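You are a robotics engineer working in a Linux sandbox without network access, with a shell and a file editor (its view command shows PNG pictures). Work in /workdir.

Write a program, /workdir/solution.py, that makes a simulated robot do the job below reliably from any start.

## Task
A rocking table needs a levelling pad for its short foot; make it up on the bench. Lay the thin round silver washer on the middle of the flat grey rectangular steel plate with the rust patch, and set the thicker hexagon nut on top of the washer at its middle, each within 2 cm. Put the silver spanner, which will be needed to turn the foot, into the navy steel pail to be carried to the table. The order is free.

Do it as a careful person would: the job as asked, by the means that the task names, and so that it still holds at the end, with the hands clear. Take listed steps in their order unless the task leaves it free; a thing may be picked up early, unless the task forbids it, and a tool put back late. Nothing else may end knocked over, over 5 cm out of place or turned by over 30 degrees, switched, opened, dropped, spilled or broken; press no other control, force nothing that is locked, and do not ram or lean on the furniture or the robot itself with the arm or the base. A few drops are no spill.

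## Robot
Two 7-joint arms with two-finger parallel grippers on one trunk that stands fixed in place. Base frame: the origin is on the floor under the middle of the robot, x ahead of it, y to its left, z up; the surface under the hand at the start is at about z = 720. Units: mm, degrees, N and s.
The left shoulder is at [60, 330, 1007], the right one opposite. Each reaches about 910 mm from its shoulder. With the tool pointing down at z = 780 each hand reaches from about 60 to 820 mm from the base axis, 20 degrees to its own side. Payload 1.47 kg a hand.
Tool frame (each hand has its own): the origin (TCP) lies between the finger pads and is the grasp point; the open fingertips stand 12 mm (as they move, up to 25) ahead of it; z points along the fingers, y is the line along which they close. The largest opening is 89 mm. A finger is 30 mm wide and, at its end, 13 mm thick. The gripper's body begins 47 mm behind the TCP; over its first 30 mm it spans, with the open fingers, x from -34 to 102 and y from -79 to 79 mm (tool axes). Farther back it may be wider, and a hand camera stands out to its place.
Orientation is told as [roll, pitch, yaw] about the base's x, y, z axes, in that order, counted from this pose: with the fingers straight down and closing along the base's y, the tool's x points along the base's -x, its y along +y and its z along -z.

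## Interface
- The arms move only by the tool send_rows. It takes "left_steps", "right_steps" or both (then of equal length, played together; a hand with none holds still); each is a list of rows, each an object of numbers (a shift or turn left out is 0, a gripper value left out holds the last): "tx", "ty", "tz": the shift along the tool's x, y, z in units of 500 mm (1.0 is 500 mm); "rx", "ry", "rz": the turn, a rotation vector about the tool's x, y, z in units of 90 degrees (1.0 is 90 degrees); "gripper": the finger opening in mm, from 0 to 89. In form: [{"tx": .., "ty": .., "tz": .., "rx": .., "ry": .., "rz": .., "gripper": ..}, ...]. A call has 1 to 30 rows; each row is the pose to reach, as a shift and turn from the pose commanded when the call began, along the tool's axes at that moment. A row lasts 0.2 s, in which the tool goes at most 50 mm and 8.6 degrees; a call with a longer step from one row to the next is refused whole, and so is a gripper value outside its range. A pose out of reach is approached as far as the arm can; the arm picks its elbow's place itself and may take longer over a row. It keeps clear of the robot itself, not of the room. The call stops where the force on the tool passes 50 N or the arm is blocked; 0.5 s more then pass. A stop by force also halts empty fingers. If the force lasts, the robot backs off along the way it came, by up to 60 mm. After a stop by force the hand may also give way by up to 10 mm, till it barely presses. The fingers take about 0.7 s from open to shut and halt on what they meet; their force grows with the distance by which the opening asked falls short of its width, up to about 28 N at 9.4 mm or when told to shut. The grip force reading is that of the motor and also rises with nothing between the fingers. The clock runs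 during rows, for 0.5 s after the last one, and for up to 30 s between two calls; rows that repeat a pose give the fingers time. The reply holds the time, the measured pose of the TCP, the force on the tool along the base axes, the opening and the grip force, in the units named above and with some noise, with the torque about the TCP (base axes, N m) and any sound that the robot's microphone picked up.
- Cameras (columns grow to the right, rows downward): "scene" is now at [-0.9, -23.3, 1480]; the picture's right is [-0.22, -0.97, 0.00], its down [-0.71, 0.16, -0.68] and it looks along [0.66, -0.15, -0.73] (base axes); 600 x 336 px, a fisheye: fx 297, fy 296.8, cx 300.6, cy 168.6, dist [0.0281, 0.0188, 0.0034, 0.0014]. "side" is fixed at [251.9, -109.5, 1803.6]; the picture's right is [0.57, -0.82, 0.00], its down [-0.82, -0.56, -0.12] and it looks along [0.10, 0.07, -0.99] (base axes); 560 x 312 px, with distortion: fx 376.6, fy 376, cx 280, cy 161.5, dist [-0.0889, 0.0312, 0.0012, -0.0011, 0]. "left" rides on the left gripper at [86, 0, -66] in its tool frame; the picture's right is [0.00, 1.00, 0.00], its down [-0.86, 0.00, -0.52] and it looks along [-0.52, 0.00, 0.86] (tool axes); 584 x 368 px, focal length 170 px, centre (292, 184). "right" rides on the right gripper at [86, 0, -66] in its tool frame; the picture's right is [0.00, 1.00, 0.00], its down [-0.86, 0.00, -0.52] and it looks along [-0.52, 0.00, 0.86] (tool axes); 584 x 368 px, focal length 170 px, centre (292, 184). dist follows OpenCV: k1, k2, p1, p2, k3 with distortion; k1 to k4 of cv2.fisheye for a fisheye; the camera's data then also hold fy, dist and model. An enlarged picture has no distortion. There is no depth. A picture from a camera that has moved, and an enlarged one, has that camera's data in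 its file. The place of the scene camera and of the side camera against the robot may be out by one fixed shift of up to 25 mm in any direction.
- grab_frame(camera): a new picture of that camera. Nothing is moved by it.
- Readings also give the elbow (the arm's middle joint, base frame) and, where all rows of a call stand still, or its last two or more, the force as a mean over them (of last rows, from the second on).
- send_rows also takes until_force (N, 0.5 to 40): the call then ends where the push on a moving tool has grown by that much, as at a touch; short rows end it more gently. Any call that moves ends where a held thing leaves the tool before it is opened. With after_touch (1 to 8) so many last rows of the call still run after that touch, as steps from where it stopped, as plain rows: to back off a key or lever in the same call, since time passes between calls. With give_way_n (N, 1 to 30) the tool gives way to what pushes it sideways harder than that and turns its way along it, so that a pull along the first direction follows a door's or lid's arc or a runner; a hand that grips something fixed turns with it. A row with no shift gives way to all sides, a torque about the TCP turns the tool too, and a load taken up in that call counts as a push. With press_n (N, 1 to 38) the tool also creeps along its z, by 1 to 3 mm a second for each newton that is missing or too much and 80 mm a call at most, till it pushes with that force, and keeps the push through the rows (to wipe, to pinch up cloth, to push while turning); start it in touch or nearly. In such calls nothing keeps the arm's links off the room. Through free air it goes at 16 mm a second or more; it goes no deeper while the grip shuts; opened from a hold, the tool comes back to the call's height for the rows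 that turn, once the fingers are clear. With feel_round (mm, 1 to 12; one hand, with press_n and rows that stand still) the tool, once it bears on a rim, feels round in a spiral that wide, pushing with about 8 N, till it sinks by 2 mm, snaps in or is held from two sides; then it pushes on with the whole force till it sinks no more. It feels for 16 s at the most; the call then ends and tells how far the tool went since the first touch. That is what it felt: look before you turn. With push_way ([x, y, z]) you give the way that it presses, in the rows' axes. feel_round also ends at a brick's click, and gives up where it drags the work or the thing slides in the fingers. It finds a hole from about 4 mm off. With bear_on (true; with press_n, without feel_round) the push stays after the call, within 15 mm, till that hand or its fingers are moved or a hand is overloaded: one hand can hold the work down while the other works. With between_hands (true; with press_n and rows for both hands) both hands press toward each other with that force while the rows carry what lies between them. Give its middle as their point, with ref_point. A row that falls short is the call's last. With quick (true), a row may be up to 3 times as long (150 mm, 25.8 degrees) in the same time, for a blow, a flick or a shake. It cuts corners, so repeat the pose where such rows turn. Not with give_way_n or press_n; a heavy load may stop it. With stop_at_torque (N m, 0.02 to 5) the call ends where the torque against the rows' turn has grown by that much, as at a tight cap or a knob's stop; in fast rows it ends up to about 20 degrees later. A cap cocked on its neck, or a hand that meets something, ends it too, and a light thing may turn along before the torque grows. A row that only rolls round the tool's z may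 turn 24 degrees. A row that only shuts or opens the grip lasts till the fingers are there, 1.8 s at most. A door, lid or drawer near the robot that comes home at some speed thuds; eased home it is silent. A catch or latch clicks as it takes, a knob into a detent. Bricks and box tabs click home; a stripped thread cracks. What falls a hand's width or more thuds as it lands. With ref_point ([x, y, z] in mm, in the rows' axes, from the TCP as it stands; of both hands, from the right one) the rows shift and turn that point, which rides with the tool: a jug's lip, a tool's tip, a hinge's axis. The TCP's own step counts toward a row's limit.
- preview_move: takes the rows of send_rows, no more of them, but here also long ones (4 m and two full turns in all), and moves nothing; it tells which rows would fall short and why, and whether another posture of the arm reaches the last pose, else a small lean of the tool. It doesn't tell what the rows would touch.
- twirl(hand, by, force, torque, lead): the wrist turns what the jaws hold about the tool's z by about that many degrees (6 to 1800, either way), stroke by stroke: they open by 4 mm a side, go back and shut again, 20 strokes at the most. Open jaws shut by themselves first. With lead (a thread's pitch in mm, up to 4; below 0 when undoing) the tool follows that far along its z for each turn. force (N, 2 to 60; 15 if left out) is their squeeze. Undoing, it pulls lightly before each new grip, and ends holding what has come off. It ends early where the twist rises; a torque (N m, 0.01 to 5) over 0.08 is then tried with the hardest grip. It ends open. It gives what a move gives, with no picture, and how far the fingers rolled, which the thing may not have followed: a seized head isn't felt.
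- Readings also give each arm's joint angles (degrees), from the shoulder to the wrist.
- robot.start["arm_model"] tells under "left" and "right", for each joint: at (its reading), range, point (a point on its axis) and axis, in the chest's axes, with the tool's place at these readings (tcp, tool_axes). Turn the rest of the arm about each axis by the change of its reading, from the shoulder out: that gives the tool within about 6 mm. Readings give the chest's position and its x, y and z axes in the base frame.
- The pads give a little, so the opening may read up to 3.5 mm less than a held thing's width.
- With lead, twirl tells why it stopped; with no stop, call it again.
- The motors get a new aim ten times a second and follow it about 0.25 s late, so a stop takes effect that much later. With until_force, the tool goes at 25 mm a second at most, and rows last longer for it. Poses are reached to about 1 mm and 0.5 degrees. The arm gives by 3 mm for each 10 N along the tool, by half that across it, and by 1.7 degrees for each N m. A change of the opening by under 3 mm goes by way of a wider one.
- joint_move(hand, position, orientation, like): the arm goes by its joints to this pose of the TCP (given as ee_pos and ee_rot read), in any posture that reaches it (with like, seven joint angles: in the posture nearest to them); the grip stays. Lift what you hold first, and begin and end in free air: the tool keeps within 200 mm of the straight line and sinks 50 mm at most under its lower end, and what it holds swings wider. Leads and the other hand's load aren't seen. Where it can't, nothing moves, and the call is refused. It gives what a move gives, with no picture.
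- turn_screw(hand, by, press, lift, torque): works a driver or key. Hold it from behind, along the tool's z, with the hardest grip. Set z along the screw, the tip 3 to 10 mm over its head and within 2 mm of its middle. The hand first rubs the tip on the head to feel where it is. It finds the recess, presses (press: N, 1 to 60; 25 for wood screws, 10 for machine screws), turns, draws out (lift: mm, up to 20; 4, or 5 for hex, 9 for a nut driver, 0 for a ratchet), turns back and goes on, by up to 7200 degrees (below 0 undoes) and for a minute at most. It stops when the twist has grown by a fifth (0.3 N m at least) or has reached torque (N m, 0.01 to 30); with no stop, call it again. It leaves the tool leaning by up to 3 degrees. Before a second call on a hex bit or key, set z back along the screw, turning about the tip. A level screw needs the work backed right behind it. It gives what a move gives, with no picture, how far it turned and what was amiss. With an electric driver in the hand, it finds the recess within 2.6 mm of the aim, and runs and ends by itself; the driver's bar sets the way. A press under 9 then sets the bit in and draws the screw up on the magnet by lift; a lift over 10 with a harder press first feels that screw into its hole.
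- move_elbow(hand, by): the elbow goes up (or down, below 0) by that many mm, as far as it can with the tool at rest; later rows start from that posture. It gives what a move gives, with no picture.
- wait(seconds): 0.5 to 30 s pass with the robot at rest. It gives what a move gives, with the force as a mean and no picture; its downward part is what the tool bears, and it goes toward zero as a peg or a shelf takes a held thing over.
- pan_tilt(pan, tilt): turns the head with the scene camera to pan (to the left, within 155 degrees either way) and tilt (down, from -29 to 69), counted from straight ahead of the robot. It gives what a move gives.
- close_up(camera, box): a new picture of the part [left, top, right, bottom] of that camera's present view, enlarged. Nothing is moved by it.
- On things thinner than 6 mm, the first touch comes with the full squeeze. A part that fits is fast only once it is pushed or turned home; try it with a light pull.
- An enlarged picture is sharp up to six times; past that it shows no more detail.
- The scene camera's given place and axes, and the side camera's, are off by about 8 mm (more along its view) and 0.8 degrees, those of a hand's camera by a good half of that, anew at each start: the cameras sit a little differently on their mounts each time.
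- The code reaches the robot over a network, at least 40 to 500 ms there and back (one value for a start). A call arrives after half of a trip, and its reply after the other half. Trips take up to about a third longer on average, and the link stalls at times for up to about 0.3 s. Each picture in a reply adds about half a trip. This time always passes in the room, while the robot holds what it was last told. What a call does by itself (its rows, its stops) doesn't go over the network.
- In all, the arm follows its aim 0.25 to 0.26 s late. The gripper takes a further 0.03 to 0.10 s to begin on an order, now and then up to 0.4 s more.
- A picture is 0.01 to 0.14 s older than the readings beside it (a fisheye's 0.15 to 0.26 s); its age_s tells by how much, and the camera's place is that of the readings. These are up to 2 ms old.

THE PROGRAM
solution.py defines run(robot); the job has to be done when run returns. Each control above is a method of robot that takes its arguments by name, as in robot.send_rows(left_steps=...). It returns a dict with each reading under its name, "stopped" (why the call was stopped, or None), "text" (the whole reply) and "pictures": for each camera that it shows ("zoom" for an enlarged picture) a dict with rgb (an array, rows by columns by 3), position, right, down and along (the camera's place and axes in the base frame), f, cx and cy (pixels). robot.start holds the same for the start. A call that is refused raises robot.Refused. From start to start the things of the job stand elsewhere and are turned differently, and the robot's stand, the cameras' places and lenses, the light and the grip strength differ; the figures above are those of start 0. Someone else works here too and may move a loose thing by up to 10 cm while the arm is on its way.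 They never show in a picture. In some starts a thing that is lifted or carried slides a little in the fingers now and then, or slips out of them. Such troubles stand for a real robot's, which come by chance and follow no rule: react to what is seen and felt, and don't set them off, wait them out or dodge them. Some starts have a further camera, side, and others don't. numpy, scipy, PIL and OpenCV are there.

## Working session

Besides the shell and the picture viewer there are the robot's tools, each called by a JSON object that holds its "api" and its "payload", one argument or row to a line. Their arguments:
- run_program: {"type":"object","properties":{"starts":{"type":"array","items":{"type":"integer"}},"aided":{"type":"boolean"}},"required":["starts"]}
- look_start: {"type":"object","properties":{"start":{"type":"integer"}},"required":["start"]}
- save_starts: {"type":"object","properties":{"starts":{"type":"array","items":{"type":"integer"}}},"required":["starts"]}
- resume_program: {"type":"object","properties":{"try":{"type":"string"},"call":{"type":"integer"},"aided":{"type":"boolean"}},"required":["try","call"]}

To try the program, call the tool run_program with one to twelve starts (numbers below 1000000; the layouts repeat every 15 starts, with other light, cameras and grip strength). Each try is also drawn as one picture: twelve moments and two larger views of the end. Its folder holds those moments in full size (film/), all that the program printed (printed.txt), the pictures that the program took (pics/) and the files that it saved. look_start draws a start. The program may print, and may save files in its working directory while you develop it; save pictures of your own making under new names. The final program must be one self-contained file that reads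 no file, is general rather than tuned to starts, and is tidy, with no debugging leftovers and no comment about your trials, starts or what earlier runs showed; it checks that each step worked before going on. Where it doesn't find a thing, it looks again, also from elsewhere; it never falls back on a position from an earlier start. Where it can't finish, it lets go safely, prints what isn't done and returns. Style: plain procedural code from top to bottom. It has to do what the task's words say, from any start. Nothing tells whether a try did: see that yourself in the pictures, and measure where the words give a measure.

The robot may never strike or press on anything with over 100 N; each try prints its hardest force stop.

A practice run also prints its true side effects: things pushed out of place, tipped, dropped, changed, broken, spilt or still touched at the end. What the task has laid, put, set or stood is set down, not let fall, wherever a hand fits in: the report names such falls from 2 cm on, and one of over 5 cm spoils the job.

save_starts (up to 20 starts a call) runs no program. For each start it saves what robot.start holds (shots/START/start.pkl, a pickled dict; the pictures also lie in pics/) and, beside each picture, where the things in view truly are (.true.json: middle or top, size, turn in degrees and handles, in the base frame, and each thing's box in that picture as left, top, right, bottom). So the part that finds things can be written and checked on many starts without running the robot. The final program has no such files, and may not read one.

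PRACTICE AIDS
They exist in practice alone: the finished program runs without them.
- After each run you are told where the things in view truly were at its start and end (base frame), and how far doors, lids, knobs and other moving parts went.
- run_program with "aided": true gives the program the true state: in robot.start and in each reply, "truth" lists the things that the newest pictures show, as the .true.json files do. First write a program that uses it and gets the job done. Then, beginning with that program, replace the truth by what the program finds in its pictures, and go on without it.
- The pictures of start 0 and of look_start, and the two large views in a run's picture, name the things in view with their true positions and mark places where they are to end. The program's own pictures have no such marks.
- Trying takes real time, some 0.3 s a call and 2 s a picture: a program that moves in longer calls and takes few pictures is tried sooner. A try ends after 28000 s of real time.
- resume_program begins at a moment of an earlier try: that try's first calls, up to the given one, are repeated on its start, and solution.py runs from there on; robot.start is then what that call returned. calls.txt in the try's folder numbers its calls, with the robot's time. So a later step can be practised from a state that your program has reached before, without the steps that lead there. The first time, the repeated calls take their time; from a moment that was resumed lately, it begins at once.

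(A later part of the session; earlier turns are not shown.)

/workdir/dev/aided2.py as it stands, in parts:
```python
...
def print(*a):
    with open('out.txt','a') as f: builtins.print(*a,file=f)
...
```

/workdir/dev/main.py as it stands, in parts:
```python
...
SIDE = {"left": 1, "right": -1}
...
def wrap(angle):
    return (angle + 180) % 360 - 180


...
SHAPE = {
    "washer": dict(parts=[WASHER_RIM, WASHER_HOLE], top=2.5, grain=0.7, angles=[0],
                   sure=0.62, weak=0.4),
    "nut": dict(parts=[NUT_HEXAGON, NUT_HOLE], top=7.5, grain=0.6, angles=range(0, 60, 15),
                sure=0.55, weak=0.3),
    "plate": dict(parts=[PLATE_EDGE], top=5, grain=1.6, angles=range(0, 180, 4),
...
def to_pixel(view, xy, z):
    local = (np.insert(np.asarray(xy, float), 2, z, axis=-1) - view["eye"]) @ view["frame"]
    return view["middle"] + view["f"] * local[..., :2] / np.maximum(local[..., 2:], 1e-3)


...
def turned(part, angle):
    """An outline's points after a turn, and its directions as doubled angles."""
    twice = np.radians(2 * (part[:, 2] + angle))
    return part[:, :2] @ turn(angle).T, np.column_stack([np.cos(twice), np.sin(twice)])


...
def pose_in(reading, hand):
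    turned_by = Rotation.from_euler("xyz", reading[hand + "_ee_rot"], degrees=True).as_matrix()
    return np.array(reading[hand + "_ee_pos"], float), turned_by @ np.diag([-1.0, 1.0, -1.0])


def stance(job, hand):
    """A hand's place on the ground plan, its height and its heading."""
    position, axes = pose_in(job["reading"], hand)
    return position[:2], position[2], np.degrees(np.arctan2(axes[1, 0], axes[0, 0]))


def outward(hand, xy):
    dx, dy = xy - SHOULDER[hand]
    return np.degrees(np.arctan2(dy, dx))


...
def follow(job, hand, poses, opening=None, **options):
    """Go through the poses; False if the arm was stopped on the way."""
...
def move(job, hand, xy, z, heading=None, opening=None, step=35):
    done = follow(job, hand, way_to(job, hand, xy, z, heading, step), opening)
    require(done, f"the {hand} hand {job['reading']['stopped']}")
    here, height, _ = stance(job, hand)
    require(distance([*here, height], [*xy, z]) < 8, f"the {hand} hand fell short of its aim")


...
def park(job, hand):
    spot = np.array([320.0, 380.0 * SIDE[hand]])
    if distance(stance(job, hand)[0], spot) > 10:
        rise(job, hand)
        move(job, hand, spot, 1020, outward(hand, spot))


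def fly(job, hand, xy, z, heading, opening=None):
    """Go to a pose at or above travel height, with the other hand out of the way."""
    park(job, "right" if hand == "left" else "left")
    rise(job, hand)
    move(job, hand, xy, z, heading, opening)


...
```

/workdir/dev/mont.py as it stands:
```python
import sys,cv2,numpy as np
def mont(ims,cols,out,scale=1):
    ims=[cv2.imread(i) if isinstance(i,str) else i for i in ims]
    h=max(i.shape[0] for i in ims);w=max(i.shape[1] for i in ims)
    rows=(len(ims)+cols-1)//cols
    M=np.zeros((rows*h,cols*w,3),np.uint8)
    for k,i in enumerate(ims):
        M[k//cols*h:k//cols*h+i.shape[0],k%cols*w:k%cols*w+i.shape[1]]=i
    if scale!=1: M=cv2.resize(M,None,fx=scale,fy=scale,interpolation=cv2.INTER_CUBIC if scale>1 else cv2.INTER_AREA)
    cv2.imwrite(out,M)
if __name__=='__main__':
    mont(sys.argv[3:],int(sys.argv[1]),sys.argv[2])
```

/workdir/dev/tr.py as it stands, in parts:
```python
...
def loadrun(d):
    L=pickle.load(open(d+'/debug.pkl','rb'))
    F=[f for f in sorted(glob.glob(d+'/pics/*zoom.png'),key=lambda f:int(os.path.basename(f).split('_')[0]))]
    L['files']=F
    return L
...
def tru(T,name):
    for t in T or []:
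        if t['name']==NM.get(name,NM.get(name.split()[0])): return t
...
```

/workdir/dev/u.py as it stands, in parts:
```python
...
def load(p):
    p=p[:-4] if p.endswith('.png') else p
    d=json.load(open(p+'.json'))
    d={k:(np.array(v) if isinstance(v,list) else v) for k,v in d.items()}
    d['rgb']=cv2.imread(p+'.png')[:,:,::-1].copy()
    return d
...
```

```bash
cd /workdir && cat > dev/q1.py <<'EOF'
import sys,glob;sys.path.insert(0,'dev')
from tr import *
for d in sorted(glob.glob(sys.argv[1]),key=lambda s:int(s.split('start')[1])):
    L=loadrun(d)
    for m in L['matches']:
        if m['name']=='spanner' and 'measure_load' in m['stack']:
            c=[c for c in L['calls'][:m['ncall']] if 'right_ee_pos' in c][-1]
            t=tru(m['truth'],'spanner');p=np.array(c['right_ee_pos']);h=np.radians(c['right_ee_rot'][2]+180);u=np.array([np.cos(h),np.sin(h)])
            print(d[5:],f"t={c['time']:.0f} pic {os.path.basename(L['files'][m['npic']-1])[:-9]} w={c['right_width']} sc={m['result'][0]:.2f} meas {(m['result'][1]-p[:2])@u:.1f} true ahead {(t['centre'][:2]-p[:2])@u:.1f} dz {t['centre'][2]-p[2]:.1f} relyaw {(t['yaw']-np.degrees(h)+180)%360-180:.0f}",np.round(t['size']), c['right_ft_torque'])
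EOF
python3 dev/q1.py 'runs/011_*'; python3 dev/tr.py runs/011_start10 70 165
```

```text
011_start3 t=127 pic 080 w=13.1 sc=0.72 meas 30.0 true ahead 31.6 dz -21.9 relyaw 1 [174.  30.   9.] [-0.04, 0.03, -0.01]
011_start4 t=128 pic 077 w=16.0 sc=0.34 meas 20.0 true ahead 32.2 dz -22.1 relyaw 180 [174.  30.   9.] [0.0, 0.02, -0.01]
011_start4 t=178 pic 104 w=15.9 sc=0.31 meas 21.2 true ahead 32.0 dz -21.9 relyaw -179 [174.  30.   9.] [0.01, 0.01, 0.01]
011_start4 t=283 pic 158 w=16.2 sc=0.34 meas 23.0 true ahead 32.0 dz -22.0 relyaw 180 [174.  30.   9.] [0.01, 0.04, 0.04]
011_start4 t=579 pic 305 w=16.4 sc=0.35 meas 51.6 true ahead 32.7 dz -22.0 relyaw -180 [174.  30.   9.] [-0.01, 0.01, -0.03]
011_start5 t=90 pic 060 w=13.4 sc=0.64 meas 28.1 true ahead 30.8 dz -21.4 relyaw 1 [174.  30.   9.] [-0.03, 0.04, -0.01]
011_start6 t=72 pic 048 w=15.3 sc=0.34 meas 46.7 true ahead 29.8 dz -21.5 relyaw -179 [174.  30.   9.] [-0.03, 0.02, 0.02]
011_start6 t=116 pic 077 w=15.6 sc=0.29 meas 12.2 true ahead 28.3 dz -36.1 relyaw -180 [174.  30.   9.] [-0.03, 0.07, 0.01]
011_start7 t=75 pic 049 w=13.1 sc=0.56 meas 30.8 true ahead 32.1 dz -23.8 relyaw 0 [174.  30.   9.] [0.0, 0.02, 0.04]
011_start8 t=93 pic 072 w=16.5 sc=0.33 meas 41.2 true ahead 33.6 dz -22.0 relyaw -179 [174.  30.   9.] [-0.02, 0.04, 0.01]
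011_start8 t=135 pic 100 w=16.1 sc=0.35 meas 42.7 true ahead 31.7 dz -21.5 relyaw -179 [174.  30.   9.] [-0.01, 0.04, -0.01]
011_start8 t=178 pic 126 w=15.9 sc=0.34 meas 39.6 true ahead 32.7 dz -21.8 relyaw -179 [174.  30.   9.] [-0.02, 0.03, -0.03]
011_start8 t=189 pic 133 w=15.9 sc=0.30 meas 50.5 true ahead 29.7 dz -35.0 relyaw -179 [174.  30.   9.] [0.01, 0.05, 0.0]
011_start8 t=191 pic 136 w=15.9 sc=0.30 meas 50.3 true ahead 29.8 dz -34.4 relyaw -179 [174.  30.   9.] [0.02, 0.01, 0.02]
011_start8 t=232 pic 161 w=15.8 sc=0.34 meas 43.5 true ahead 31.6 dz -22.9 relyaw -179 [174.  30.   9.] [0.0, 0.04, 0.03]
011_start8 t=274 pic 186 w=16.1 sc=0.52 meas 31.5 true ahead 33.1 dz -21.5 relyaw -180 [174.  30.   9.] [-0.01, 0.0, -0.02]
011_start9 t=92 pic 070 w=15.7 sc=0.68 meas 26.6 true ahead 30.7 dz -28.7 relyaw -179 [174.  30.   9.] [0.01, 0.02, 0.01]
011_start11 t=401 pic 217 w=13.3 sc=0.61 meas 28.9 true ahead 31.0 dz -21.4 relyaw 1 [174.  30.   9.] [-0.02, 0.0, -0.02]
011_start12 t=72 pic 048 w=13.0 sc=0.62 meas 30.6 true ahead 31.4 dz -21.8 relyaw 1 [174.  30.   9.] [-0.01, -0.03, -0.02]
011_start13 t=108 pic 070 w=13.0 sc=0.65 meas 31.3 true ahead 31.8 dz -21.6 relyaw 0 [174.  30.   9.] [-0.02, 0.04, 0.04]
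011_start14 t=70 pic 048 w=16.0 sc=0.35 meas 37.6 true ahead 31.5 dz -22.2 relyaw -180 [174.  30.   9.] [0.0, 0.04, 0.0]
011_start14 t=82 pic 055 w=16.0 sc=0.56 meas 18.1 true ahead 29.8 dz -35.8 relyaw -178 [174.  30.   9.] [0.0, 0.04, -0.03]
011_start14 t=122 pic 084 w=16.1 sc=0.38 meas 36.1 true ahead 31.9 dz -22.8 relyaw -179 [174.  30.   9.] [-0.01, 0.03, -0.03]
011_start14 t=134 pic 091 w=16.1 sc=0.52 meas 29.8 true ahead 32.2 dz -21.8 relyaw -179 [174.  30.   9.] [-0.02, 0.01, 0.03]
46 75.3 r [ 286 -191  935] [   0    0 -149] w 35.7 f 0.1 F [0 1 0] move<fly<look_down 
47 75.3 pic 058 look<track<find  [spanner 0.89 @[ 326.3 -167.3] 157 true [ 327. -167.  724.] 157]
48 78.5 r [ 297 -155  795] [  0   0 157] w 27.5 f 0.0 F [0 0 0] move<go_low<reach_round 
49 78.5 pic 061 look<track<reach_round  [spanner 0.89 @[ 325.8 -167. ] 157 true [ 327. -167.  724.] 157]
50 81.5 r [ 296 -154  756] [  0   0 157] w 27.5 f 0.1 F [0 0 0] feel_down<reach_round<pick 
51 83.7 r [ 297 -154  745] [  0   0 157] w 27.5 f 0.1 F [-2  1  5] feel_down<reach_round<pick stopped in row 8 (right hand): the force on the tool changed by as muc
52 83.7 pic 065 look<track<reach_round  [spanner 0.77 @[ 324.7 -166.3] 157 true [ 327. -167.  724.] 157]
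53 87.8 r [ 298 -154  745] [  0   0 157] w 16.2 f 18.4 F [ 0 -1  5] stow_spanner<work_on_spanner<attempt 
54 89.5 r [ 297 -154  794] [  0   0 157] w 16.2 f 18.2 F [0 0 0] move<pick<stow_spanner 
55 91.7 r [ 296 -154  936] [  0   0 157] w 16.2 f 18.2 F [ 0  0 -1] move<rise<fly 
56 94.7 r [ 620 -210  934] [   0    0 -172] w 0.2 f 20.4 F [ 0 -1 -2] move<fly<stow_spanner stopped in row 11 (right hand): the held thing left the tool; the comm
57 96.1 r [ 620 -209  936] [   0    0 -172] w 10.7 f 0.0 F [-1  0 -1] recover<attempt<run 
58 97.6 r [ 620 -208  961] [   0    0 -172] w 10.7 f 0.0 F [ 1 -1  0] move<let_go<recover 
59 98.7 r [ 635 -217 1010] [   0    0 -169] w 36.0 f 0.1 F [ 0  0 -1] move<fly<look_down 
60 98.7 pic 075 look<track<find  [pail 0.77 @[ 679.7 -208.4] 0 true [ 680. -208.  795.] -101]
61 98.7 pic 076 look<spanner_is_stowed<work_on_spanner  [spanner 0.10 @[ 655.2 -239. ] 312 true [ 571. -315.  724.] -78]
62 101.2 r [ 605 -215  936] [   0    0 -168] w 36.0 f 0.0 F [1 0 0] move<fly<look_down 
63 101.2 pic 079 look<track<find  [spanner 0.14 @[ 640.5 -217.2] 286 true [ 571. -315.  724.] -78]
64 101.2 pic 080 find<pick<stow_spanner 
65 105.3 r [ 480 -129 1050] [   0    0 -180] w 88.8 f 0.1 F [0 0 0] move<fly<search 
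66 105.3 pic 082 find<pick<stow_spanner 
67 105.3 pic 083 look<track<scan  [spanner 0.90 @[ 571.3 -316.8] 282 true [ 571. -315.  724.] -78]
68 115.5 r [ 527 -318  935] [   0    0 -178] w 35.7 f 0.0 F [0 1 1] move<fly<look_down 
69 115.5 pic 086 look<track<find  [spanner 0.89 @[ 570.6 -315. ] 282 true [ 571. -315.  724.] -78]
70 119.9 r [ 577 -347  934] [  0   0 -78] w 28.3 f 0.0 F [1 0 0] move<fly<go_low 
71 122.0 r [ 576 -347  795] [  0   0 -77] w 28.3 f 0.0 F [0 0 0] move<go_low<reach_round 
72 122.0 pic 090 look<track<reach_round  [spanner 0.83 @[ 570.7 -315.8] 282 true [ 571. -315.  724.] -78]
73 124.9 r [ 579 -346  755] [  0   0 -77] w 28.3 f 0.1 F [0 0 0] feel_down<reach_round<pick 
74 127.3 r [ 578 -346  745] [  0   0 -77] w 28.3 f 0.1 F [-1  0  1] feel_down<reach_round<pick stopped in row 9 (right hand): the force on the tool changed by as muc
75 127.3 pic 094 look<track<reach_round  [spanner 0.75 @[ 571.  -316.3] 282 true [ 571. -315.  724.] -78]
76 131.4 r [ 578 -346  745] [  0   0 -77] w 15.8 f 17.6 F [1 0 3] stow_spanner<work_on_spanner<attempt 
77 133.1 r [ 578 -346  795] [  0   0 -77] w 15.8 f 17.1 F [ 0 -1  0] move<pick<stow_spanner 
78 135.5 r [ 578 -346  935] [  0   0 -77] w 15.8 f 17.3 F [-1  1  0] move<rise<fly 
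79 137.8 r [ 618 -270  935] [   0    0 -129] w 0.1 f 18.1 F [ 0  1 -1] move<fly<stow_spanner stopped in row 9 (right hand): the held thing left the tool; the comma
80 139.3 r [ 618 -272  935] [   0    0 -129] w 10.7 f 0.0 F [ 0 -1  0] recover<attempt<run 
81 140.8 r [ 618 -272  960] [   0    0 -129] w 10.7 f 0.1 F [ 0  0 -1] move<let_go<recover 
82 142.7 r [ 636 -217 1010] [   0    0 -169] w 35.8 f 0.1 F [0 0 0] move<fly<look_down 
83 142.7 pic 103 look<track<find  [pail 0.77 @[ 679.5 -208.3] 0 true [ 680. -208.  795.] -101]
84 142.7 pic 105 look<spanner_is_stowed<work_on_spanner  [spanner 0.09 @[ 660.9 -238. ] 318 true [ 636. -390.  732.] -72]
85 145.2 r [ 593 -253  937] [   0    0 -172] w 35.8 f 0.0 F [ 1  0 -1] move<fly<look_down 
86 145.2 pic 107 look<track<find  [spanner 0.07 @[ 654.5 -239.8] 135 true [ 636. -390.  732.] -72]
87 145.2 pic 108 find<pick<stow_spanner 
88 145.2 pic 109 look<track<scan  [spanner 0.27 @[ 711.6 -366.8] 11 true [ 636. -390.  732.] -72]
89 145.2 pic 110 look<track<scan  [spanner 0.25 @[ 573.3 -339.9] 145 true [ 636. -390.  732.] -72]
90 151.0 r [ 480 -128 1048] [  0   0 180] w 88.6 f 0.1 F [-1  1 -2] move<fly<search 
91 151.0 pic 113 find<pick<stow_spanner 
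92 151.0 pic 114 look<track<scan  [spanner 0.34 @[ 636.5 -380.1] 110 true [ 636. -390.  732.] -72]
93 151.0 pic 115 look<track<scan  [spanner 0.18 @[511.2 391.7] 6 true [ 636. -390.  732.] -72]
94 151.0 pic 117 look<track<scan  [spanner 0.33 @[ 638.8 -535.5] 62 true [ 636. -390.  732.] -72]
95 151.0 pic 118 find<pick<stow_spanner 
96 151.0 pic 119 find<pick<stow_spanner 
97 151.0 pic 120 find<pick<stow_spanner 
98 151.0 pic 121 look<track<scan  [spanner 0.34 @[ 636.7 -380.7] 110 true [ 636. -390.  732.] -72]
99 151.0 pic 122 look<track<scan  [spanner 0.34 @[ 641.5 -536.7] 65 true [ 636. -390.  732.] -72]
100 151.0 pic 124 look<track<scan  [spanner 0.28 @[ 611.1 -327.2] 303 true [ 636. -390.  732.] -72]
101 151.0 pic 125 find<pick<stow_spanner 
102 151.0 pic 126 look<track<scan  [spanner 0.21 @[202.7  95. ] 99 true [ 636. -390.  732.] -72]
103 151.0 pic 127 find<pick<stow_spanner 
104 151.0 pic 128 look<track<scan  [spanner 0.21 @[202.6  94.7] 99 true [ 636. -390.  732.] -72]
105 151.0 pic 130 look<track<scan  [spanner 0.27 @[313.  451.5] 113 true [ 636. -390.  732.] -72]
106 151.0 pic 131 find<pick<stow_spanner 
```

```bash
cd /workdir && python3 - <<'EOF'
import pickle,numpy as np
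s=pickle.load(open('shots/0/start.pkl','rb'))
for h in ('left','right'):
    m=s['arm_model'][h]
    print(h,m if not isinstance(m,dict) else {k:(v if k!='joints' else [(j['at'],j['range']) for j in v]) for k,v in m.items()})
print([k for k in s])
EOF
```

```text
left {'at': [45.81, -24.1, -11.28, 114.1, -4.58, 89.58, -144.49], 'range': [[-175.0, 175.0], [-116.0, 118.0], [-175.0, 175.0], [-3.0, 181.0], [-175.0, 175.0], [-95.0, 178.0], [-175.0, 175.0]], 'point': [[60.0, 330.0, 0.0], [60.0, 330.0, 0.0], [-23.4, 415.8, 267.5], [16.7, 389.2, 288.5], [299.5, 194.9, 363.3], [299.5, 194.9, 363.3], [361.4, 150.8, 266.3]], 'axis': [[0.0, 0.0, -1.0], [0.717, 0.6971, 0.0], [0.2846, -0.2927, -0.9129], [0.5787, 0.8116, -0.0798], [-0.8139, 0.581, 0.0072], [0.581, 0.8139, 0.0], [0.0, 0.0001, 1.0]], 'slides': [False, False, False, False, False, False, False], 'tcp': [361.4, 150.8, 116.5], 'tool_axes': [[-1.0, 0.0003, 0.0], [0.0003, 1.0, -0.0001], [0.0, -0.0001, -1.0]]}
right {'at': [66.6, -26.97, -25.47, 105.5, -11.39, 99.0, -138.19], 'range': [[-175.0, 175.0], [-116.0, 118.0], [-175.0, 175.0], [-3.0, 181.0], [-175.0, 175.0], [-95.0, 178.0], [-175.0, 175.0]], 'point': [[60.0, -330.0, 0.0], [60.0, -330.0, 0.0], [7.2, -452.0, 261.1], [44.7, -422.1, 282.6], [298.3, -216.0, 411.2], [298.3, -216.0, 411.2], [354.9, -165.4, 314.2]], 'axis': [[0.0, 0.0, 1.0], [-0.9178, 0.3971, 0.0], [-0.1801, -0.4162, 0.8913], [-0.6764, 0.7103, 0.195], [0.7364, 0.6583, 0.1564], [-0.6665, 0.7455, 0.0], [0.0, 0.0, -1.0]], 'slides': [False, False, False, False, False, False, False], 'tcp': [354.9, -165.4, 164.4], 'tool_axes': [[-1.0, 0.0002, 0.0], [0.0002, 1.0, 0.0], [0.0, 0.0, -1.0]]}
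['stopped', 'text', 'time', 'left_ee_pos', 'left_ee_rot', 'left_contact_force', 'left_ft_torque', 'left_width', 'left_finger_force', 'left_joint angles', 'left_elbow', 'right_ee_pos', 'right_ee_rot', 'right_contact_force', 'right_ft_torque', 'right_width', 'right_finger_force', 'right_joint angles', 'right_elbow', 'chest position', 'chest axes', 'head pan, tilt', 'pictures', 'arm_model']
```

```bash
cd /workdir && cat > dev/q2.py <<'EOF'
import sys,glob;sys.path.insert(0,'dev')
from tr import *
from collections import defaultdict
R=defaultdict(list)
for d in sorted(sum([glob.glob(a) for a in sys.argv[1:]],[]),key=lambda s:int(s.split('start')[1])):
    L=loadrun(d)
    for m in L['matches']:
        t=tru(m['truth'],m['name'])
        if not t: continue
        st=[s for s in m['stack'] if s not in('look','track')]
        c=[c for c in L['calls'][:m['ncall']] if 'right_ee_pos' in c][-1]
        key=(m['name'],st[0], 'low' if m['view']['eye'][2]<835 else 'hover' if m['view']['eye'][2]<900 else 'high')
        there=np.abs(np.array(t['centre'][:2])-m['xy']).max()<m['radius']+3 and abs(t['centre'][2]-m['z'])<(20 if m['name']!='pail' else 200)
        err=np.linalg.norm(np.array(t['centre'][:2])-m['result'][1])
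        R[key+(there,)].append((m['result'][0],err,d[5:]+':'+os.path.basename(L['files'][m['npic']-1])[:-9]))
for k in sorted(R):
    v=R[k];s=np.array([x[0] for x in v]);e=np.array([x[1] for x in v])
    if k[-1]: print(k[:3],len(v),f"score min {s.min():.2f} ({v[s.argmin()][2]}) p10 {np.percentile(s,10):.2f} med {np.median(s):.2f} err med {np.median(e):.1f} max {e.max():.1f} ({v[e.argmax()][2]})")
    else: print('    ABSENT',k[:3],len(v),f"score max {s.max():.2f} ({v[s.argmax()][2]})")
EOF
python3 dev/q2.py 'runs/011_*'; python3 dev/tr.py runs/011_start11 480 560 | cut -c1-170
```

```text
('nut', 'find', 'high') 25 score min 0.84 (011_start13:126) p10 0.86 med 0.87 err med 0.8 max 1.1 (011_start13:126)
('nut', 'measure_load', 'hover') 10 score min 0.47 (011_start7:123) p10 0.48 med 0.56 err med 0.7 max 3.0 (011_start5:128)
('nut', 'reach_round', 'hover') 25 score min 0.69 (011_start11:362) p10 0.71 med 0.74 err med 0.3 max 0.8 (011_start7:114)
('nut', 'reach_round', 'low') 25 score min 0.30 (011_start11:395) p10 0.33 med 0.34 err med 5.5 max 5.9 (011_start11:319)
    ABSENT ('nut', 'scan', 'high') 11 score max 0.38 (011_start4:365)
('nut', 'scan', 'high') 10 score min 0.75 (011_start8:219) p10 0.76 med 0.80 err med 1.0 max 2.2 (011_start11:251)
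    ABSENT ('nut hole', 'part_to_move', 'high') 24 score max 0.39 (011_start9:123)
('nut hole', 'part_to_move', 'high') 10 score min 0.98 (011_start8:264) p10 0.98 med 0.98 err med 0.4 max 1.1 (011_start13:146)
    ABSENT ('pail', 'find', 'high') 1 score max 0.07 (011_start6:091)
('pail', 'find', 'high') 41 score min 0.69 (011_start14:026) p10 0.77 med 0.83 err med 0.7 max 1.5 (011_start4:168)
('pail', 'scan', 'high') 14 score min 0.32 (011_start8:034) p10 0.40 med 0.56 err med 1.0 max 3.0 (011_start10:047)
    ABSENT ('pail', 'stow_spanner', 'high') 1 score max 0.03 (011_start6:078)
('pail', 'stow_spanner', 'high') 13 score min 0.41 (011_start14:092) p10 0.43 med 0.56 err med 0.9 max 1.5 (011_start14:085)
('plate', 'find', 'high') 34 score min 0.91 (011_start9:146) p10 0.92 med 0.95 err med 0.7 max 1.2 (011_start4:409)
('plate', 'scan', 'high') 10 score min 0.94 (011_start9:088) p10 0.94 med 0.96 err med 0.8 max 1.5 (011_start11:233)
('plate', 'stack', 'hover') 10 score min 0.66 (011_start12:093) p10 0.71 med 0.82 err med 0.5 max 0.8 (011_start13:112)
    ABSENT ('spanner', 'find', 'high') 3 score max 0.14 (011_start10:079)
('spanner', 'find', 'high') 56 score min 0.88 (011_start6:035) p10 0.88 med 0.90 err med 0.9 max 1.7 (011_start4:180)
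('spanner', 'measure_load', 'high') 24 score min 0.29 (011_start6:077) p10 0.30 med 0.35 err med 7.2 max 21.0 (011_start8:133)
    ABSENT ('spanner', 'reach_round', 'hover') 1 score max 0.09 (011_start5:038)
('spanner', 'reach_round', 'hover') 55 score min 0.64 (011_start3:069) p10 0.75 med 0.80 err med 0.7 max 3.9 (011_start13:038)
('spanner', 'reach_round', 'low') 55 score min 0.35 (011_start4:204) p10 0.36 med 0.56 err med 6.4 max 16.4 (011_start4:332)
    ABSENT ('spanner', 'scan', 'high') 293 score max 0.49 (011_start4:058)
('spanner', 'scan', 'high') 45 score min 0.26 (011_start10:205) p10 0.31 med 0.47 err med 4.4 max 21.2 (011_start10:205)
    ABSENT ('spanner', 'spanner_is_stowed', 'high') 32 score max 0.10 (011_start10:448)
('spanner', 'spanner_is_stowed', 'high') 9 score min 0.69 (011_start3:092) p10 0.74 med 0.79 err med 0.6 max 1.5 (011_start3:092)
    ABSENT ('washer', 'find', 'high') 1 score max 0.03 (011_start14:131)
('washer', 'find', 'high') 12 score min 0.96 (011_start14:135) p10 0.96 med 0.97 err med 0.7 max 0.9 (011_start3:128)
('washer', 'measure_load', 'hover') 10 score min 0.69 (011_start7:097) p10 0.70 med 0.84 err med 0.8 max 1.7 (011_start14:145)
    ABSENT ('washer', 'part_to_move', 'high') 11 score max 0.04 (011_start8:206)
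('washer', 'part_to_move', 'high') 13 score min 0.92 (011_start8:242) p10 0.93 med 0.93 err med 0.5 max 1.3 (011_start13:124)
('washer', 'reach_round', 'hover') 12 score min 0.96 (011_start14:137) p10 0.97 med 0.97 err med 0.6 max 1.3 (011_start14:124)
    ABSENT ('washer', 'reach_round', 'low') 1 score max 0.08 (011_start14:128)
('washer', 'reach_round', 'low') 11 score min 0.96 (011_start11:259) p10 0.96 med 0.98 err med 0.7 max 1.3 (011_start11:259)
('washer', 'scan', 'high') 11 score min 0.86 (011_start11:241) p10 0.91 med 0.94 err med 0.7 max 1.5 (011_start11:241)
('washer', 'stack', 'hover') 10 score min 0.86 (011_start9:137) p10 0.88 med 0.92 err med 0.5 max 1.1 (011_start13:137)
('washer rim', 'part_to_move', 'high') 10 score min 0.88 (011_start5:139) p10 0.90 med 0.91 err med 0.7 max 1.2 (011_start13:148)
227 482.6 l [418  62 750] [  0   0 140] w 23.6 f 10.7 F [0 0 0] feel_down<stack<work_on_pad stopped in row 10 (left hand): the force on the tool changed by as muc
228 484.4 l [418  62 750] [  0   0 140] w 34.1 f 0.0 F [ 0  0 -1] stack<work_on_pad<attempt 
229 486.1 l [417  62 776] [  0   0 140] w 34.1 f 0.0 F [1 0 0] move<let_go<stack 
230 488.7 l [418  62 934] [  0   0 140] w 34.1 f 0.1 F [0 0 1] move<rise<fly 
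231 490.6 l [382  91 935] [  0   0 143] w 36.5 f 0.0 F [0 1 0] move<fly<look_down 
232 490.6 pic 272 look<track<find  [plate 0.95 @[418.6  63. ] 145 true [418.  63. 722.] -36]
233 490.6 pic 273 look<part_to_move<work_on_pad  [nut hole 0.39 @[420.5  63.9] 0 true [225.   6. 724.] 102]
234 490.6 pic 274 look<part_to_move<work_on_pad  [washer 0.93 @[418.3  63. ] 0 true [418.  63. 726.] 103]
235 494.8 l [230  43 938] [  0   0 118] w 36.5 f 0.0 F [0 0 0] move<fly<look_down 
236 494.8 pic 276 look<track<find  [nut 0.86 @[225.9   6.4] 41 true [225.   6. 724.] 102]
237 497.7 l [225   6 792] [  0   0 102] w 29.2 f 0.1 F [0 0 0] move<go_low<reach_round 
238 497.7 pic 278 look<track<reach_round  [nut 0.72 @[225.3   5.8] 42 true [225.   6. 724.] 102]
239 500.8 l [225   6 756] [  0   0 102] w 29.2 f 0.0 F [ 0  0 -1] feel_down<reach_round<pick 
240 503.6 l [224   7 745] [  0   0 102] w 29.2 f 0.1 F [-1 -1  2] feel_down<reach_round<pick stopped in row 9 (left hand): the force on the tool changed by as much
241 503.6 pic 281 look<track<reach_round  [nut 0.32 @[226.2   0.4] 43 true [225.   6. 724.] 102]
242 507.2 l [225   5 936] [  0   0 102] w 29.2 f 0.0 F [0 0 0] move<rise<fly 
243 508.7 l [231  41 934] [  0   0 117] w 36.3 f 0.0 F [ 0 -1  0] move<fly<look_down 
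244 508.7 pic 284 look<track<find  [nut 0.86 @[225.7   6.2] 42 true [225.   6. 724.] 102]
245 511.6 l [225   7 796] [  0   0 102] w 29.1 f 0.1 F [0 1 0] move<go_low<reach_round 
246 511.6 pic 286 look<track<reach_round  [nut 0.74 @[225.3   5.9] 41 true [225.   6. 724.] 102]
247 514.9 l [225   6 755] [  0   0 102] w 29.1 f 0.0 F [0 0 1] feel_down<reach_round<pick 
248 517.4 l [225   5 745] [  0   0 102] w 29.1 f 0.1 F [ 0 -1  0] feel_down<reach_round<pick stopped in row 8 (left hand): the force on the tool changed by as much
249 517.4 pic 290 look<track<reach_round  [nut 0.33 @[226.1   0.7] 39 true [225.   6. 724.] 102]
250 521.1 l [224   8 937] [  0   0 102] w 29.1 f 0.0 F [0 0 0] move<rise<fly 
251 522.4 l [229  42 934] [  0   0 116] w 36.2 f 0.1 F [-1  0  0] move<fly<look_down 
252 522.4 pic 293 look<track<find  [nut 0.86 @[225.6   6.3] 42 true [225.   6. 724.] 102]
253 525.2 l [228   5 794] [  0   0 102] w 29.4 f 0.1 F [0 0 1] move<go_low<reach_round 
254 525.2 pic 295 look<track<reach_round  [nut 0.72 @[225.4   5.9] 41 true [225.   6. 724.] 102]
255 528.4 l [224   5 756] [  0   0 102] w 29.4 f 0.0 F [0 0 0] feel_down<reach_round<pick 
256 531.0 l [226   7 745] [  0   0 102] w 29.4 f 0.0 F [0 1 1] feel_down<reach_round<pick stopped in row 8 (left hand): the force on the tool changed by as much
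257 531.0 pic 298 look<track<reach_round  [nut 0.33 @[226.6   0.8] 42 true [225.   6. 724.] 102]
258 534.8 l [225   9 934] [  0   0 102] w 29.4 f 0.0 F [0 1 1] move<rise<fly 
259 536.1 l [231  41 933] [  0   0 117] w 36.4 f 0.0 F [1 0 0] move<fly<look_down 
260 536.1 pic 301 look<track<find  [nut 0.86 @[225.4   6. ] 42 true [225.   6. 724.] 102]
261 539.1 l [225   4 797] [  0   0 102] w 29.1 f 0.0 F [-1  0  0] move<go_low<reach_round 
262 539.1 pic 303 look<track<reach_round  [nut 0.73 @[225.2   6. ] 42 true [225.   6. 724.] 102]
263 542.5 l [226   6 755] [  0   0 102] w 29.1 f 0.0 F [1 0 0] feel_down<reach_round<pick 
264 545.2 l [225   7 745] [  0   0 102] w 29.1 f 0.1 F [ 0  0 -1] feel_down<reach_round<pick stopped in row 9 (left hand): the force on the tool changed by as much
265 545.2 pic 307 look<track<reach_round  [nut 0.35 @[226.1   0.4] 49 true [225.   6. 724.] 102]
266 549.0 l [225   6 935] [  0   0 102] w 29.1 f 0.1 F [0 0 0] move<rise<recover 
267 551.1 l [384  90 934] [  0   0 143] w 36.6 f 0.1 F [0 0 0] move<fly<look_down 
268 551.1 pic 310 look<track<find  [plate 0.96 @[418.3  63.4] 144 true [418.  63. 722.] -36]
269 551.1 pic 311 look<part_to_move<work_on_pad  [nut hole 0.37 @[420.2  64.2] 0 true [225.   6. 724.] 102]
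270 551.1 pic 312 look<part_to_move<work_on_pad  [washer 0.94 @[418.2  63.1] 0 true [418.  63. 726.] 103]
271 555.4 l [227  41 934] [  0   0 116] w 36.6 f 0.1 F [ 0 -1  0] move<fly<look_down 
272 555.4 pic 314 look<track<find  [nut 0.86 @[225.7   6.4] 42 true [225.   6. 724.] 102]
273 558.3 l [227   7 798] [  0   0 103] w 29.1 f 0.1 F [ 1 -1  0] move<go_low<reach_round 
274 558.3 pic 316 look<track<reach_round  [nut 0.76 @[225.1   6. ] 42 true [225.   6. 724.] 102]
```

```bash
cd /workdir && cat > dev/q3.py <<'EOF'
import sys,glob,cv2;sys.path.insert(0,'dev')
from tr import *
from mont import mont
import main as S
# show matches of a kind with the outline drawn
name,func,kind,cols,maxn=sys.argv[1],sys.argv[2],sys.argv[3],int(sys.argv[4]),int(sys.argv[5])
ims=[]
for d in sorted(sum([glob.glob(a) for a in sys.argv[6:]],[]),key=lambda s:int(s.split('start')[1])):
    L=loadrun(d);n=0
    for m in L['matches']:
        st=[s for s in m['stack'] if s not in('look','track')]
        k='low' if m['view']['eye'][2]<835 else 'hover' if m['view']['eye'][2]<900 else 'high'
        if m['name']!=name or st[0]!=func or k!=kind: continue
        n+=1
        if n>maxn: break
        im=cv2.imread(L['files'][m['npic']-1]);im=(255*(im/255.)**0.6).astype(np.uint8);v=dict(m['view'],rgb=im)
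        sc,p,a=m['result']
        for part in S.SHAPE[name]['parts']:
            for q in S.to_pixel(v,p+S.turned(part,a)[0],m['z'])[::2]: cv2.circle(im,(int(q[0]),int(q[1])),1,(0,0,255),-1)
        cv2.putText(im,f"{d[5:]} {sc:.2f}",(4,22),0,0.8,(0,255,255),2);ims.append(im)
mont(ims,cols,'view/a.png',0.6)
EOF
python3 dev/q3.py nut reach_round low 4 1 'runs/011_*'
```

```text
(no output)
```

View /workdir/view/a.png

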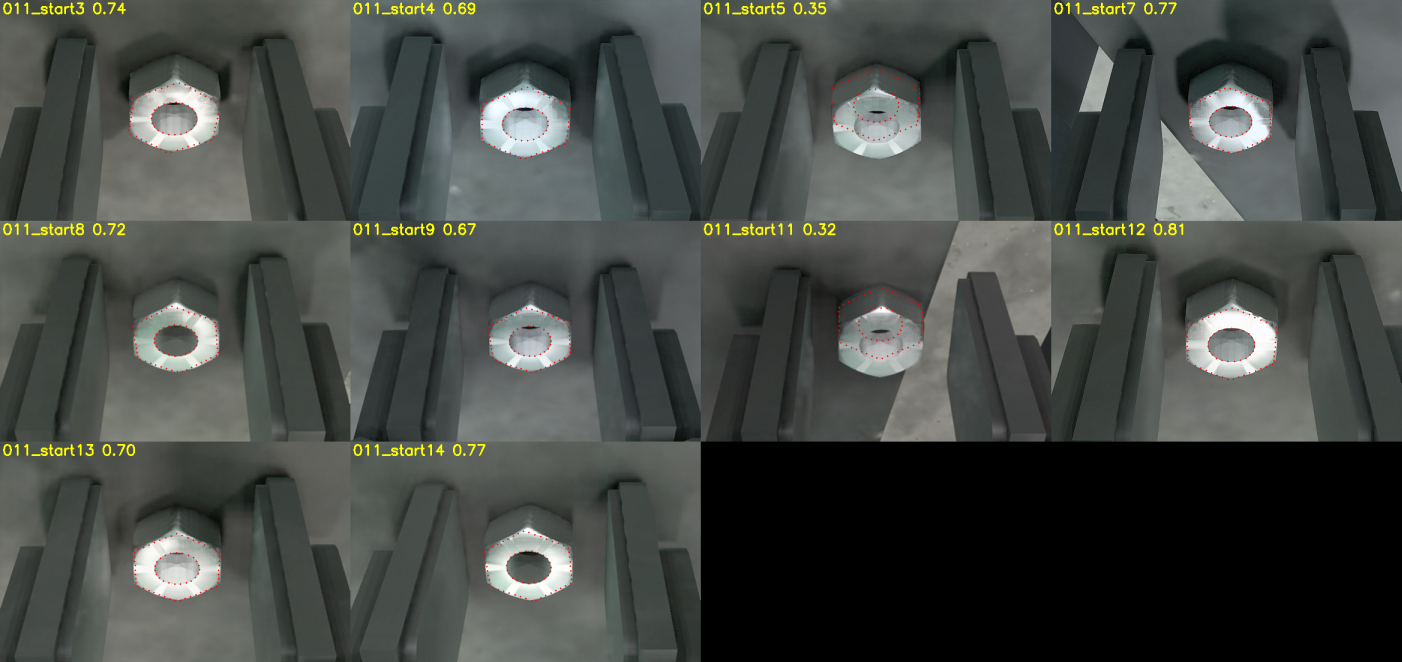

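```bash
cd /workdir && python3 dev/q3.py spanner reach_round low 4 1 'runs/011_*' && mv view/a.png view/b.png && python3 dev/q3.py spanner measure_load high 4 1 'runs/011_*'
```

```text
(no output)
```

View /workdir/view/b.png

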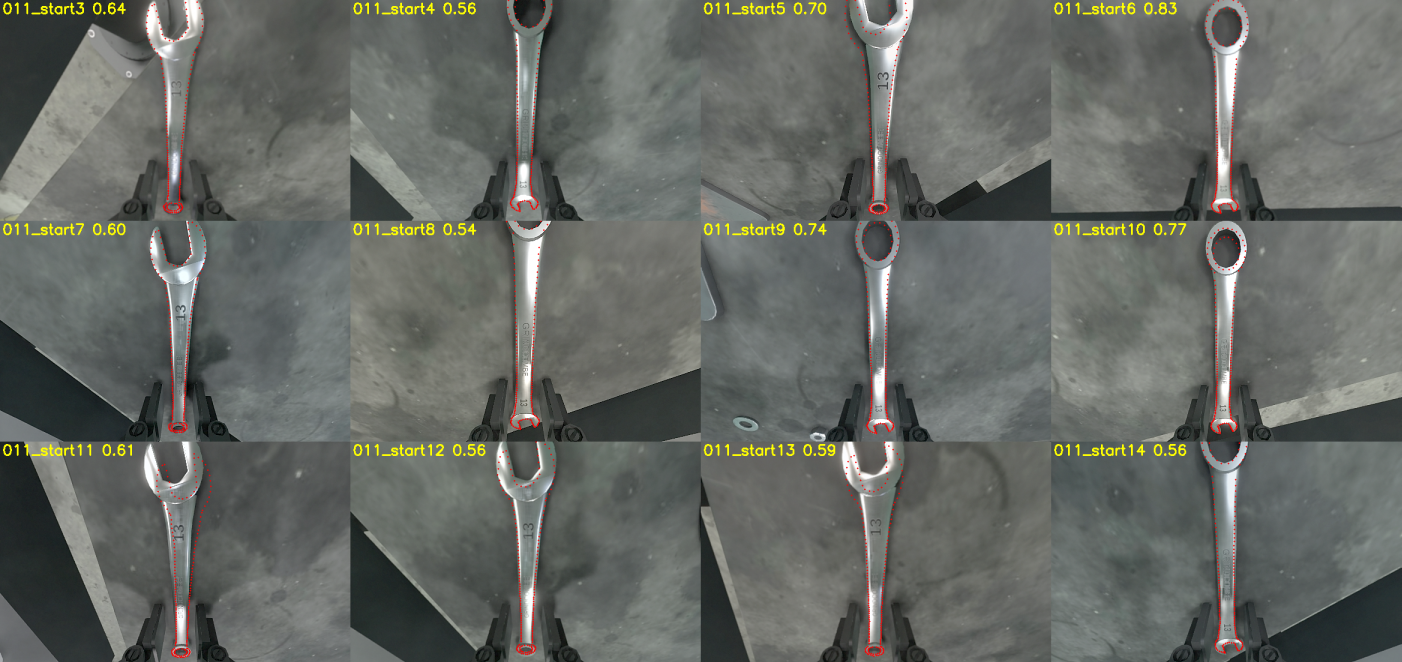

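View /workdir/view/a.png

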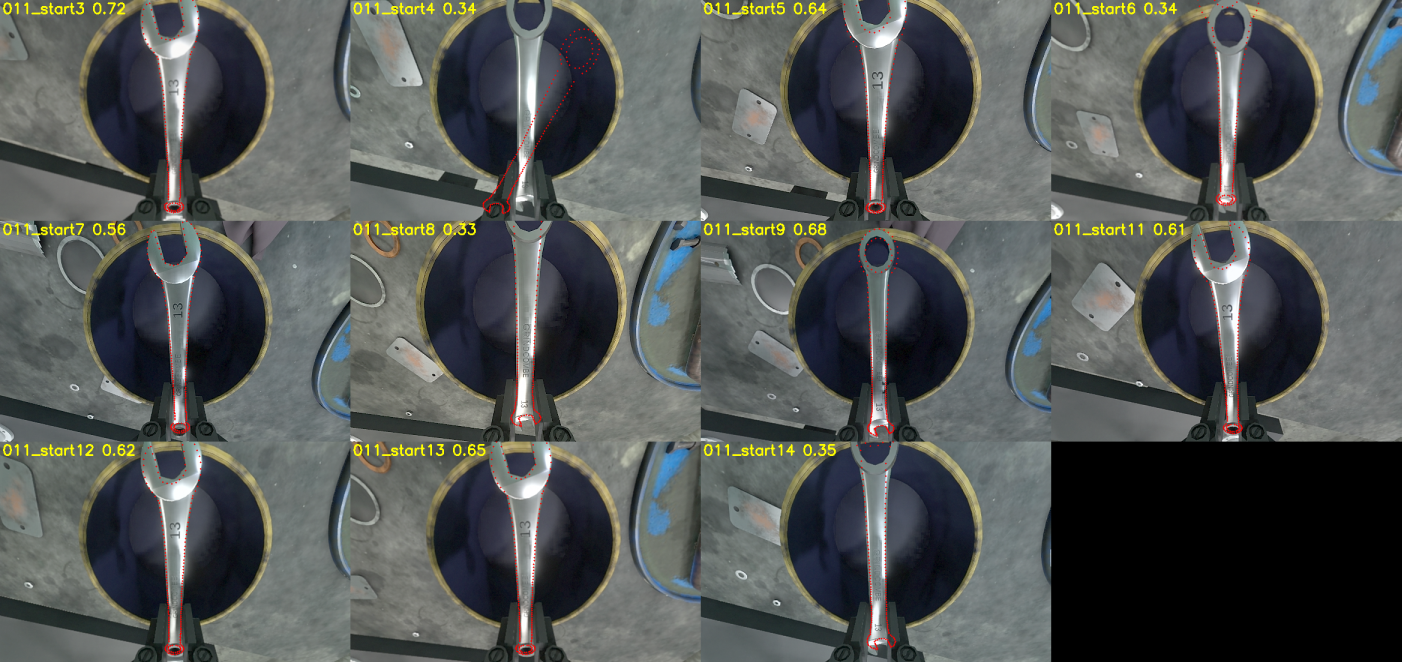

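```bash
cd /workdir && cat > dev/q4.py <<'EOF'
import sys,glob;sys.path.insert(0,'dev')
from tr import *
import main as S
from scipy.spatial.transform import Rotation as Ro
d=sys.argv[1];L=loadrun(d);h=sys.argv[2]
cmd=None;prev=None;E=[];T=[]
for c in L['calls']:
    if c['call']!='send_rows' or h+'_steps' not in c['opts']: continue
    p,A=S.pose_in(c,h);n,r=c['opts'][h+'_steps']
    sh=500*np.array([r.get(k,0) for k in('tx','ty','tz')]);rv=90*np.array([r.get(k,0) for k in('rx','ry','rz')])
    if cmd is not None and not c['stopped']:
        aim=prev[0]+prev[1]@sh
        cmd=(cmd[0]+cmd[1]@sh,cmd[1]@Ro.from_rotvec(rv,degrees=True).as_matrix())
        E.append(p-cmd[0]);T.append(p-aim)
        print(f"{c['time']:.0f}",n,'meas-cmd',(p-cmd[0]).round(1),'rot',Ro.from_matrix(cmd[1].T@A).as_rotvec(degrees=True).round(2),'meas-aim',(p-aim).round(1),c['stack'][2:4])
    elif c['stopped']: cmd=(p,A);print('stop',c['stopped'][-60:])
    prev=(p,A)
print(np.std(E,0),np.std(T,0))
EOF
python3 dev/q4.py runs/011_start12 left; python3 - <<'EOF'
import sys;sys.path.insert(0,'/workdir/dev')
from tr import *
L=loadrun('/workdir/runs/011_start12')
print(L['calls'][-3]['text']); print(L['mounts'])
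EOF
```

```text
stop ose now lies on the row's line, as far along as the tool got
126 9 meas-cmd [0.4 0.  1.5] rot [ 0.2 -0.2  0.1] meas-aim [0.4 0.  1.5] ['stack', 'work_on_pad']
128 5 meas-cmd [ 0.1 -0.1 -0.2] rot [ 0.1 -0.2  0.1] meas-aim [-0.4  0.1 -1.7] ['move', 'pick']
130 9 meas-cmd [-1.1 -0.8 -1.1] rot [ 0.1 -0.2  0.1] meas-aim [-0.9 -0.5 -0.2] ['move', 'go_low']
133 3 meas-cmd [-0.2 -1.3 -0.1] rot [-0.  -0.1  0.1] meas-aim [ 1.  -0.5  1.1] ['move', 'stack']
134 1 meas-cmd [-0.9 -1.4 -0.3] rot [-0.1 -0.1  0.1] meas-aim [-0.7 -0.1 -0.2] ['feel_down', 'stack']
stop ose now lies on the row's line, as far along as the tool got
138 3 meas-cmd [0. 0. 0.] rot [0. 0. 0.] meas-aim [0. 0. 0.] ['stack', 'work_on_pad']
139 4 meas-cmd [-0.5  0.1  0.4] rot [-0.1 -0.   0. ] meas-aim [-0.5  0.1  0.4] ['move', 'let_go']
142 8 meas-cmd [-0.2 -0.3  1.4] rot [-0.2  0.1 -0. ] meas-aim [ 0.3 -0.7  1. ] ['move', 'rise']
143 3 meas-cmd [-0.2 -0.6  0.5] rot [ 0.24 -0.05  0.02] meas-aim [-0.  -0.3 -0.8] ['move', 'fly']
146 6 meas-cmd [-0.1  0.5  0.2] rot [ 0.02 -0.3   0.1 ] meas-aim [ 0.1  1.1 -0.2] ['move', 'fly']
149 6 meas-cmd [-0.6  1.4  0.7] rot [ 0.3  -0.19  0.25] meas-aim [0.1 0.4 0.8] ['move', 'go_low']
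152 6 meas-cmd [-0.1  1.1  0.7] rot [-0.2  -0.39  0.25] meas-aim [ 0.5 -0.5  0.1] ['feel_down', 'reach_round']
stop ose now lies on the row's line, as far along as the tool got
157 10 meas-cmd [-0.1  0.3  0. ] rot [0. 0. 0.] meas-aim [-0.1  0.3  0. ] ['stack', 'work_on_pad']
159 5 meas-cmd [-0.5  0.6 -0.2] rot [-0.  -0.2 -0.1] meas-aim [-0.4  0.3 -0.2] ['move', 'pick']
161 8 meas-cmd [0.5 0.6 0. ] rot [ 0.  -0.1 -0.1] meas-aim [ 0.9 -0.3  0.8] ['move', 'go_low']
164 3 meas-cmd [-0.3  0.7 -0.2] rot [ 0.   0.1 -0.1] meas-aim [-0.8  0.1 -0.2] ['move', 'stack']
stop ose now lies on the row's line, as far along as the tool got
168 3 meas-cmd [0. 0. 0.] rot [0. 0. 0.] meas-aim [0. 0. 0.] ['stack', 'work_on_pad']
169 4 meas-cmd [-0.5  0.1  0.2] rot [-0.   0.2  0. ] meas-aim [-0.5  0.1  0.2] ['move', 'let_go']
172 8 meas-cmd [-1.2  0.3  0.4] rot [ 0.2  0.2 -0. ] meas-aim [-0.2  0.   0.2] ['move', 'rise']
173 2 meas-cmd [-1.1 -0.3 -0.2] rot [0.5  0.2  0.03] meas-aim [ 0.1 -0.7 -0.4] ['move', 'fly']
177 9 meas-cmd [-1.6 -0.9 -0.4] rot [0.17 0.16 0.12] meas-aim [-0.  -0.1 -0.9] ['move', 'park']
[0.51928766 0.71199331 0.57838368] [0.49742373 0.40877274 0.70880936]
6.02 times; it has an f, cx and cy of its own
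[(array([-3.06192805,  1.79428929,  4.67785733,  0.42081768,  0.35937867,
       -0.7120531 ]), 574), (array([-0.30583212, -2.61043397, -0.44479285,  0.01351917, -0.03618538,
       -0.37901139]), 263)]
```

```bash
cd /workdir && cat dev/main.py > solution.py && cat >> solution.py <<'EOF'


def run(robot):
    job = dict(robot=robot, reading=robot.start, places={}, load=None, missed=[], mounts={})
    def home(hand):
        p = [360.0, 300.0*SIDE[hand], 1020.0]
        job["reading"] = robot.joint_move(hand=hand, position=p, orientation=[0,0,180], like=[10*0, -20, 0, 110, 0, 90, 0])
    for hand in SIDE:
        try:
            home(hand); print(hand, "home", job["reading"][hand+"_joint angles"], job["reading"][hand+"_ee_rot"], job["reading"][hand+"_elbow"], job["reading"]["time"])
        except robot.Refused as e: print("refused", e)
    first=True
    for hand, spots in (("right", [(280,-30),(330,-190),(260,-300),(420,-330)]), ("left", [(280,30),(300,300)])):
        s = SIDE[hand]
        for xy in map(np.array, spots):
            for goal in ([120,150,170,190,210], [-120,-150,-170,-190]):
                o = outward(hand, xy)
                fly(job, hand, xy, 950, o, 30); move(job, hand, xy, 800, o)
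                tw = 0; out=[]
                for g in goal:
                    n=int(abs(g-tw)/7.5)+1
                    follow(job, hand, np.array([[*xy, 800, o - s*t] for t in np.linspace(tw, g, n+1)[1:]]))
                    r = job["reading"]; p,z,h = stance(job, hand)
                    out.append(f"{g}: J7 {r[hand+'_joint angles'][6]:.0f} J1 {r[hand+'_joint angles'][0]:.0f} err {wrap(h-o+s*g):.0f} ez {r[hand+'_elbow'][2]:.0f}" + (" STOP "+r["stopped"][:80] if r["stopped"] else ""))
                    tw = g + -s*wrap(h-o+s*g)
                    if abs(tw-g)>3: 
                        if first: print(r["text"][:700]); first=False
                        break
                print(hand, xy, " | ".join(out))
                follow(job, hand, np.array([[*xy, 800, o - s*t] for t in np.linspace(tw, 0, 30)[1:]]))
        park(job, hand)
    r = robot.preview_move(right_steps=[{"tx": 2.0}]); print({k: v for k, v in r.items() if k != "pictures"})
EOF
```

```text
(no output)
```

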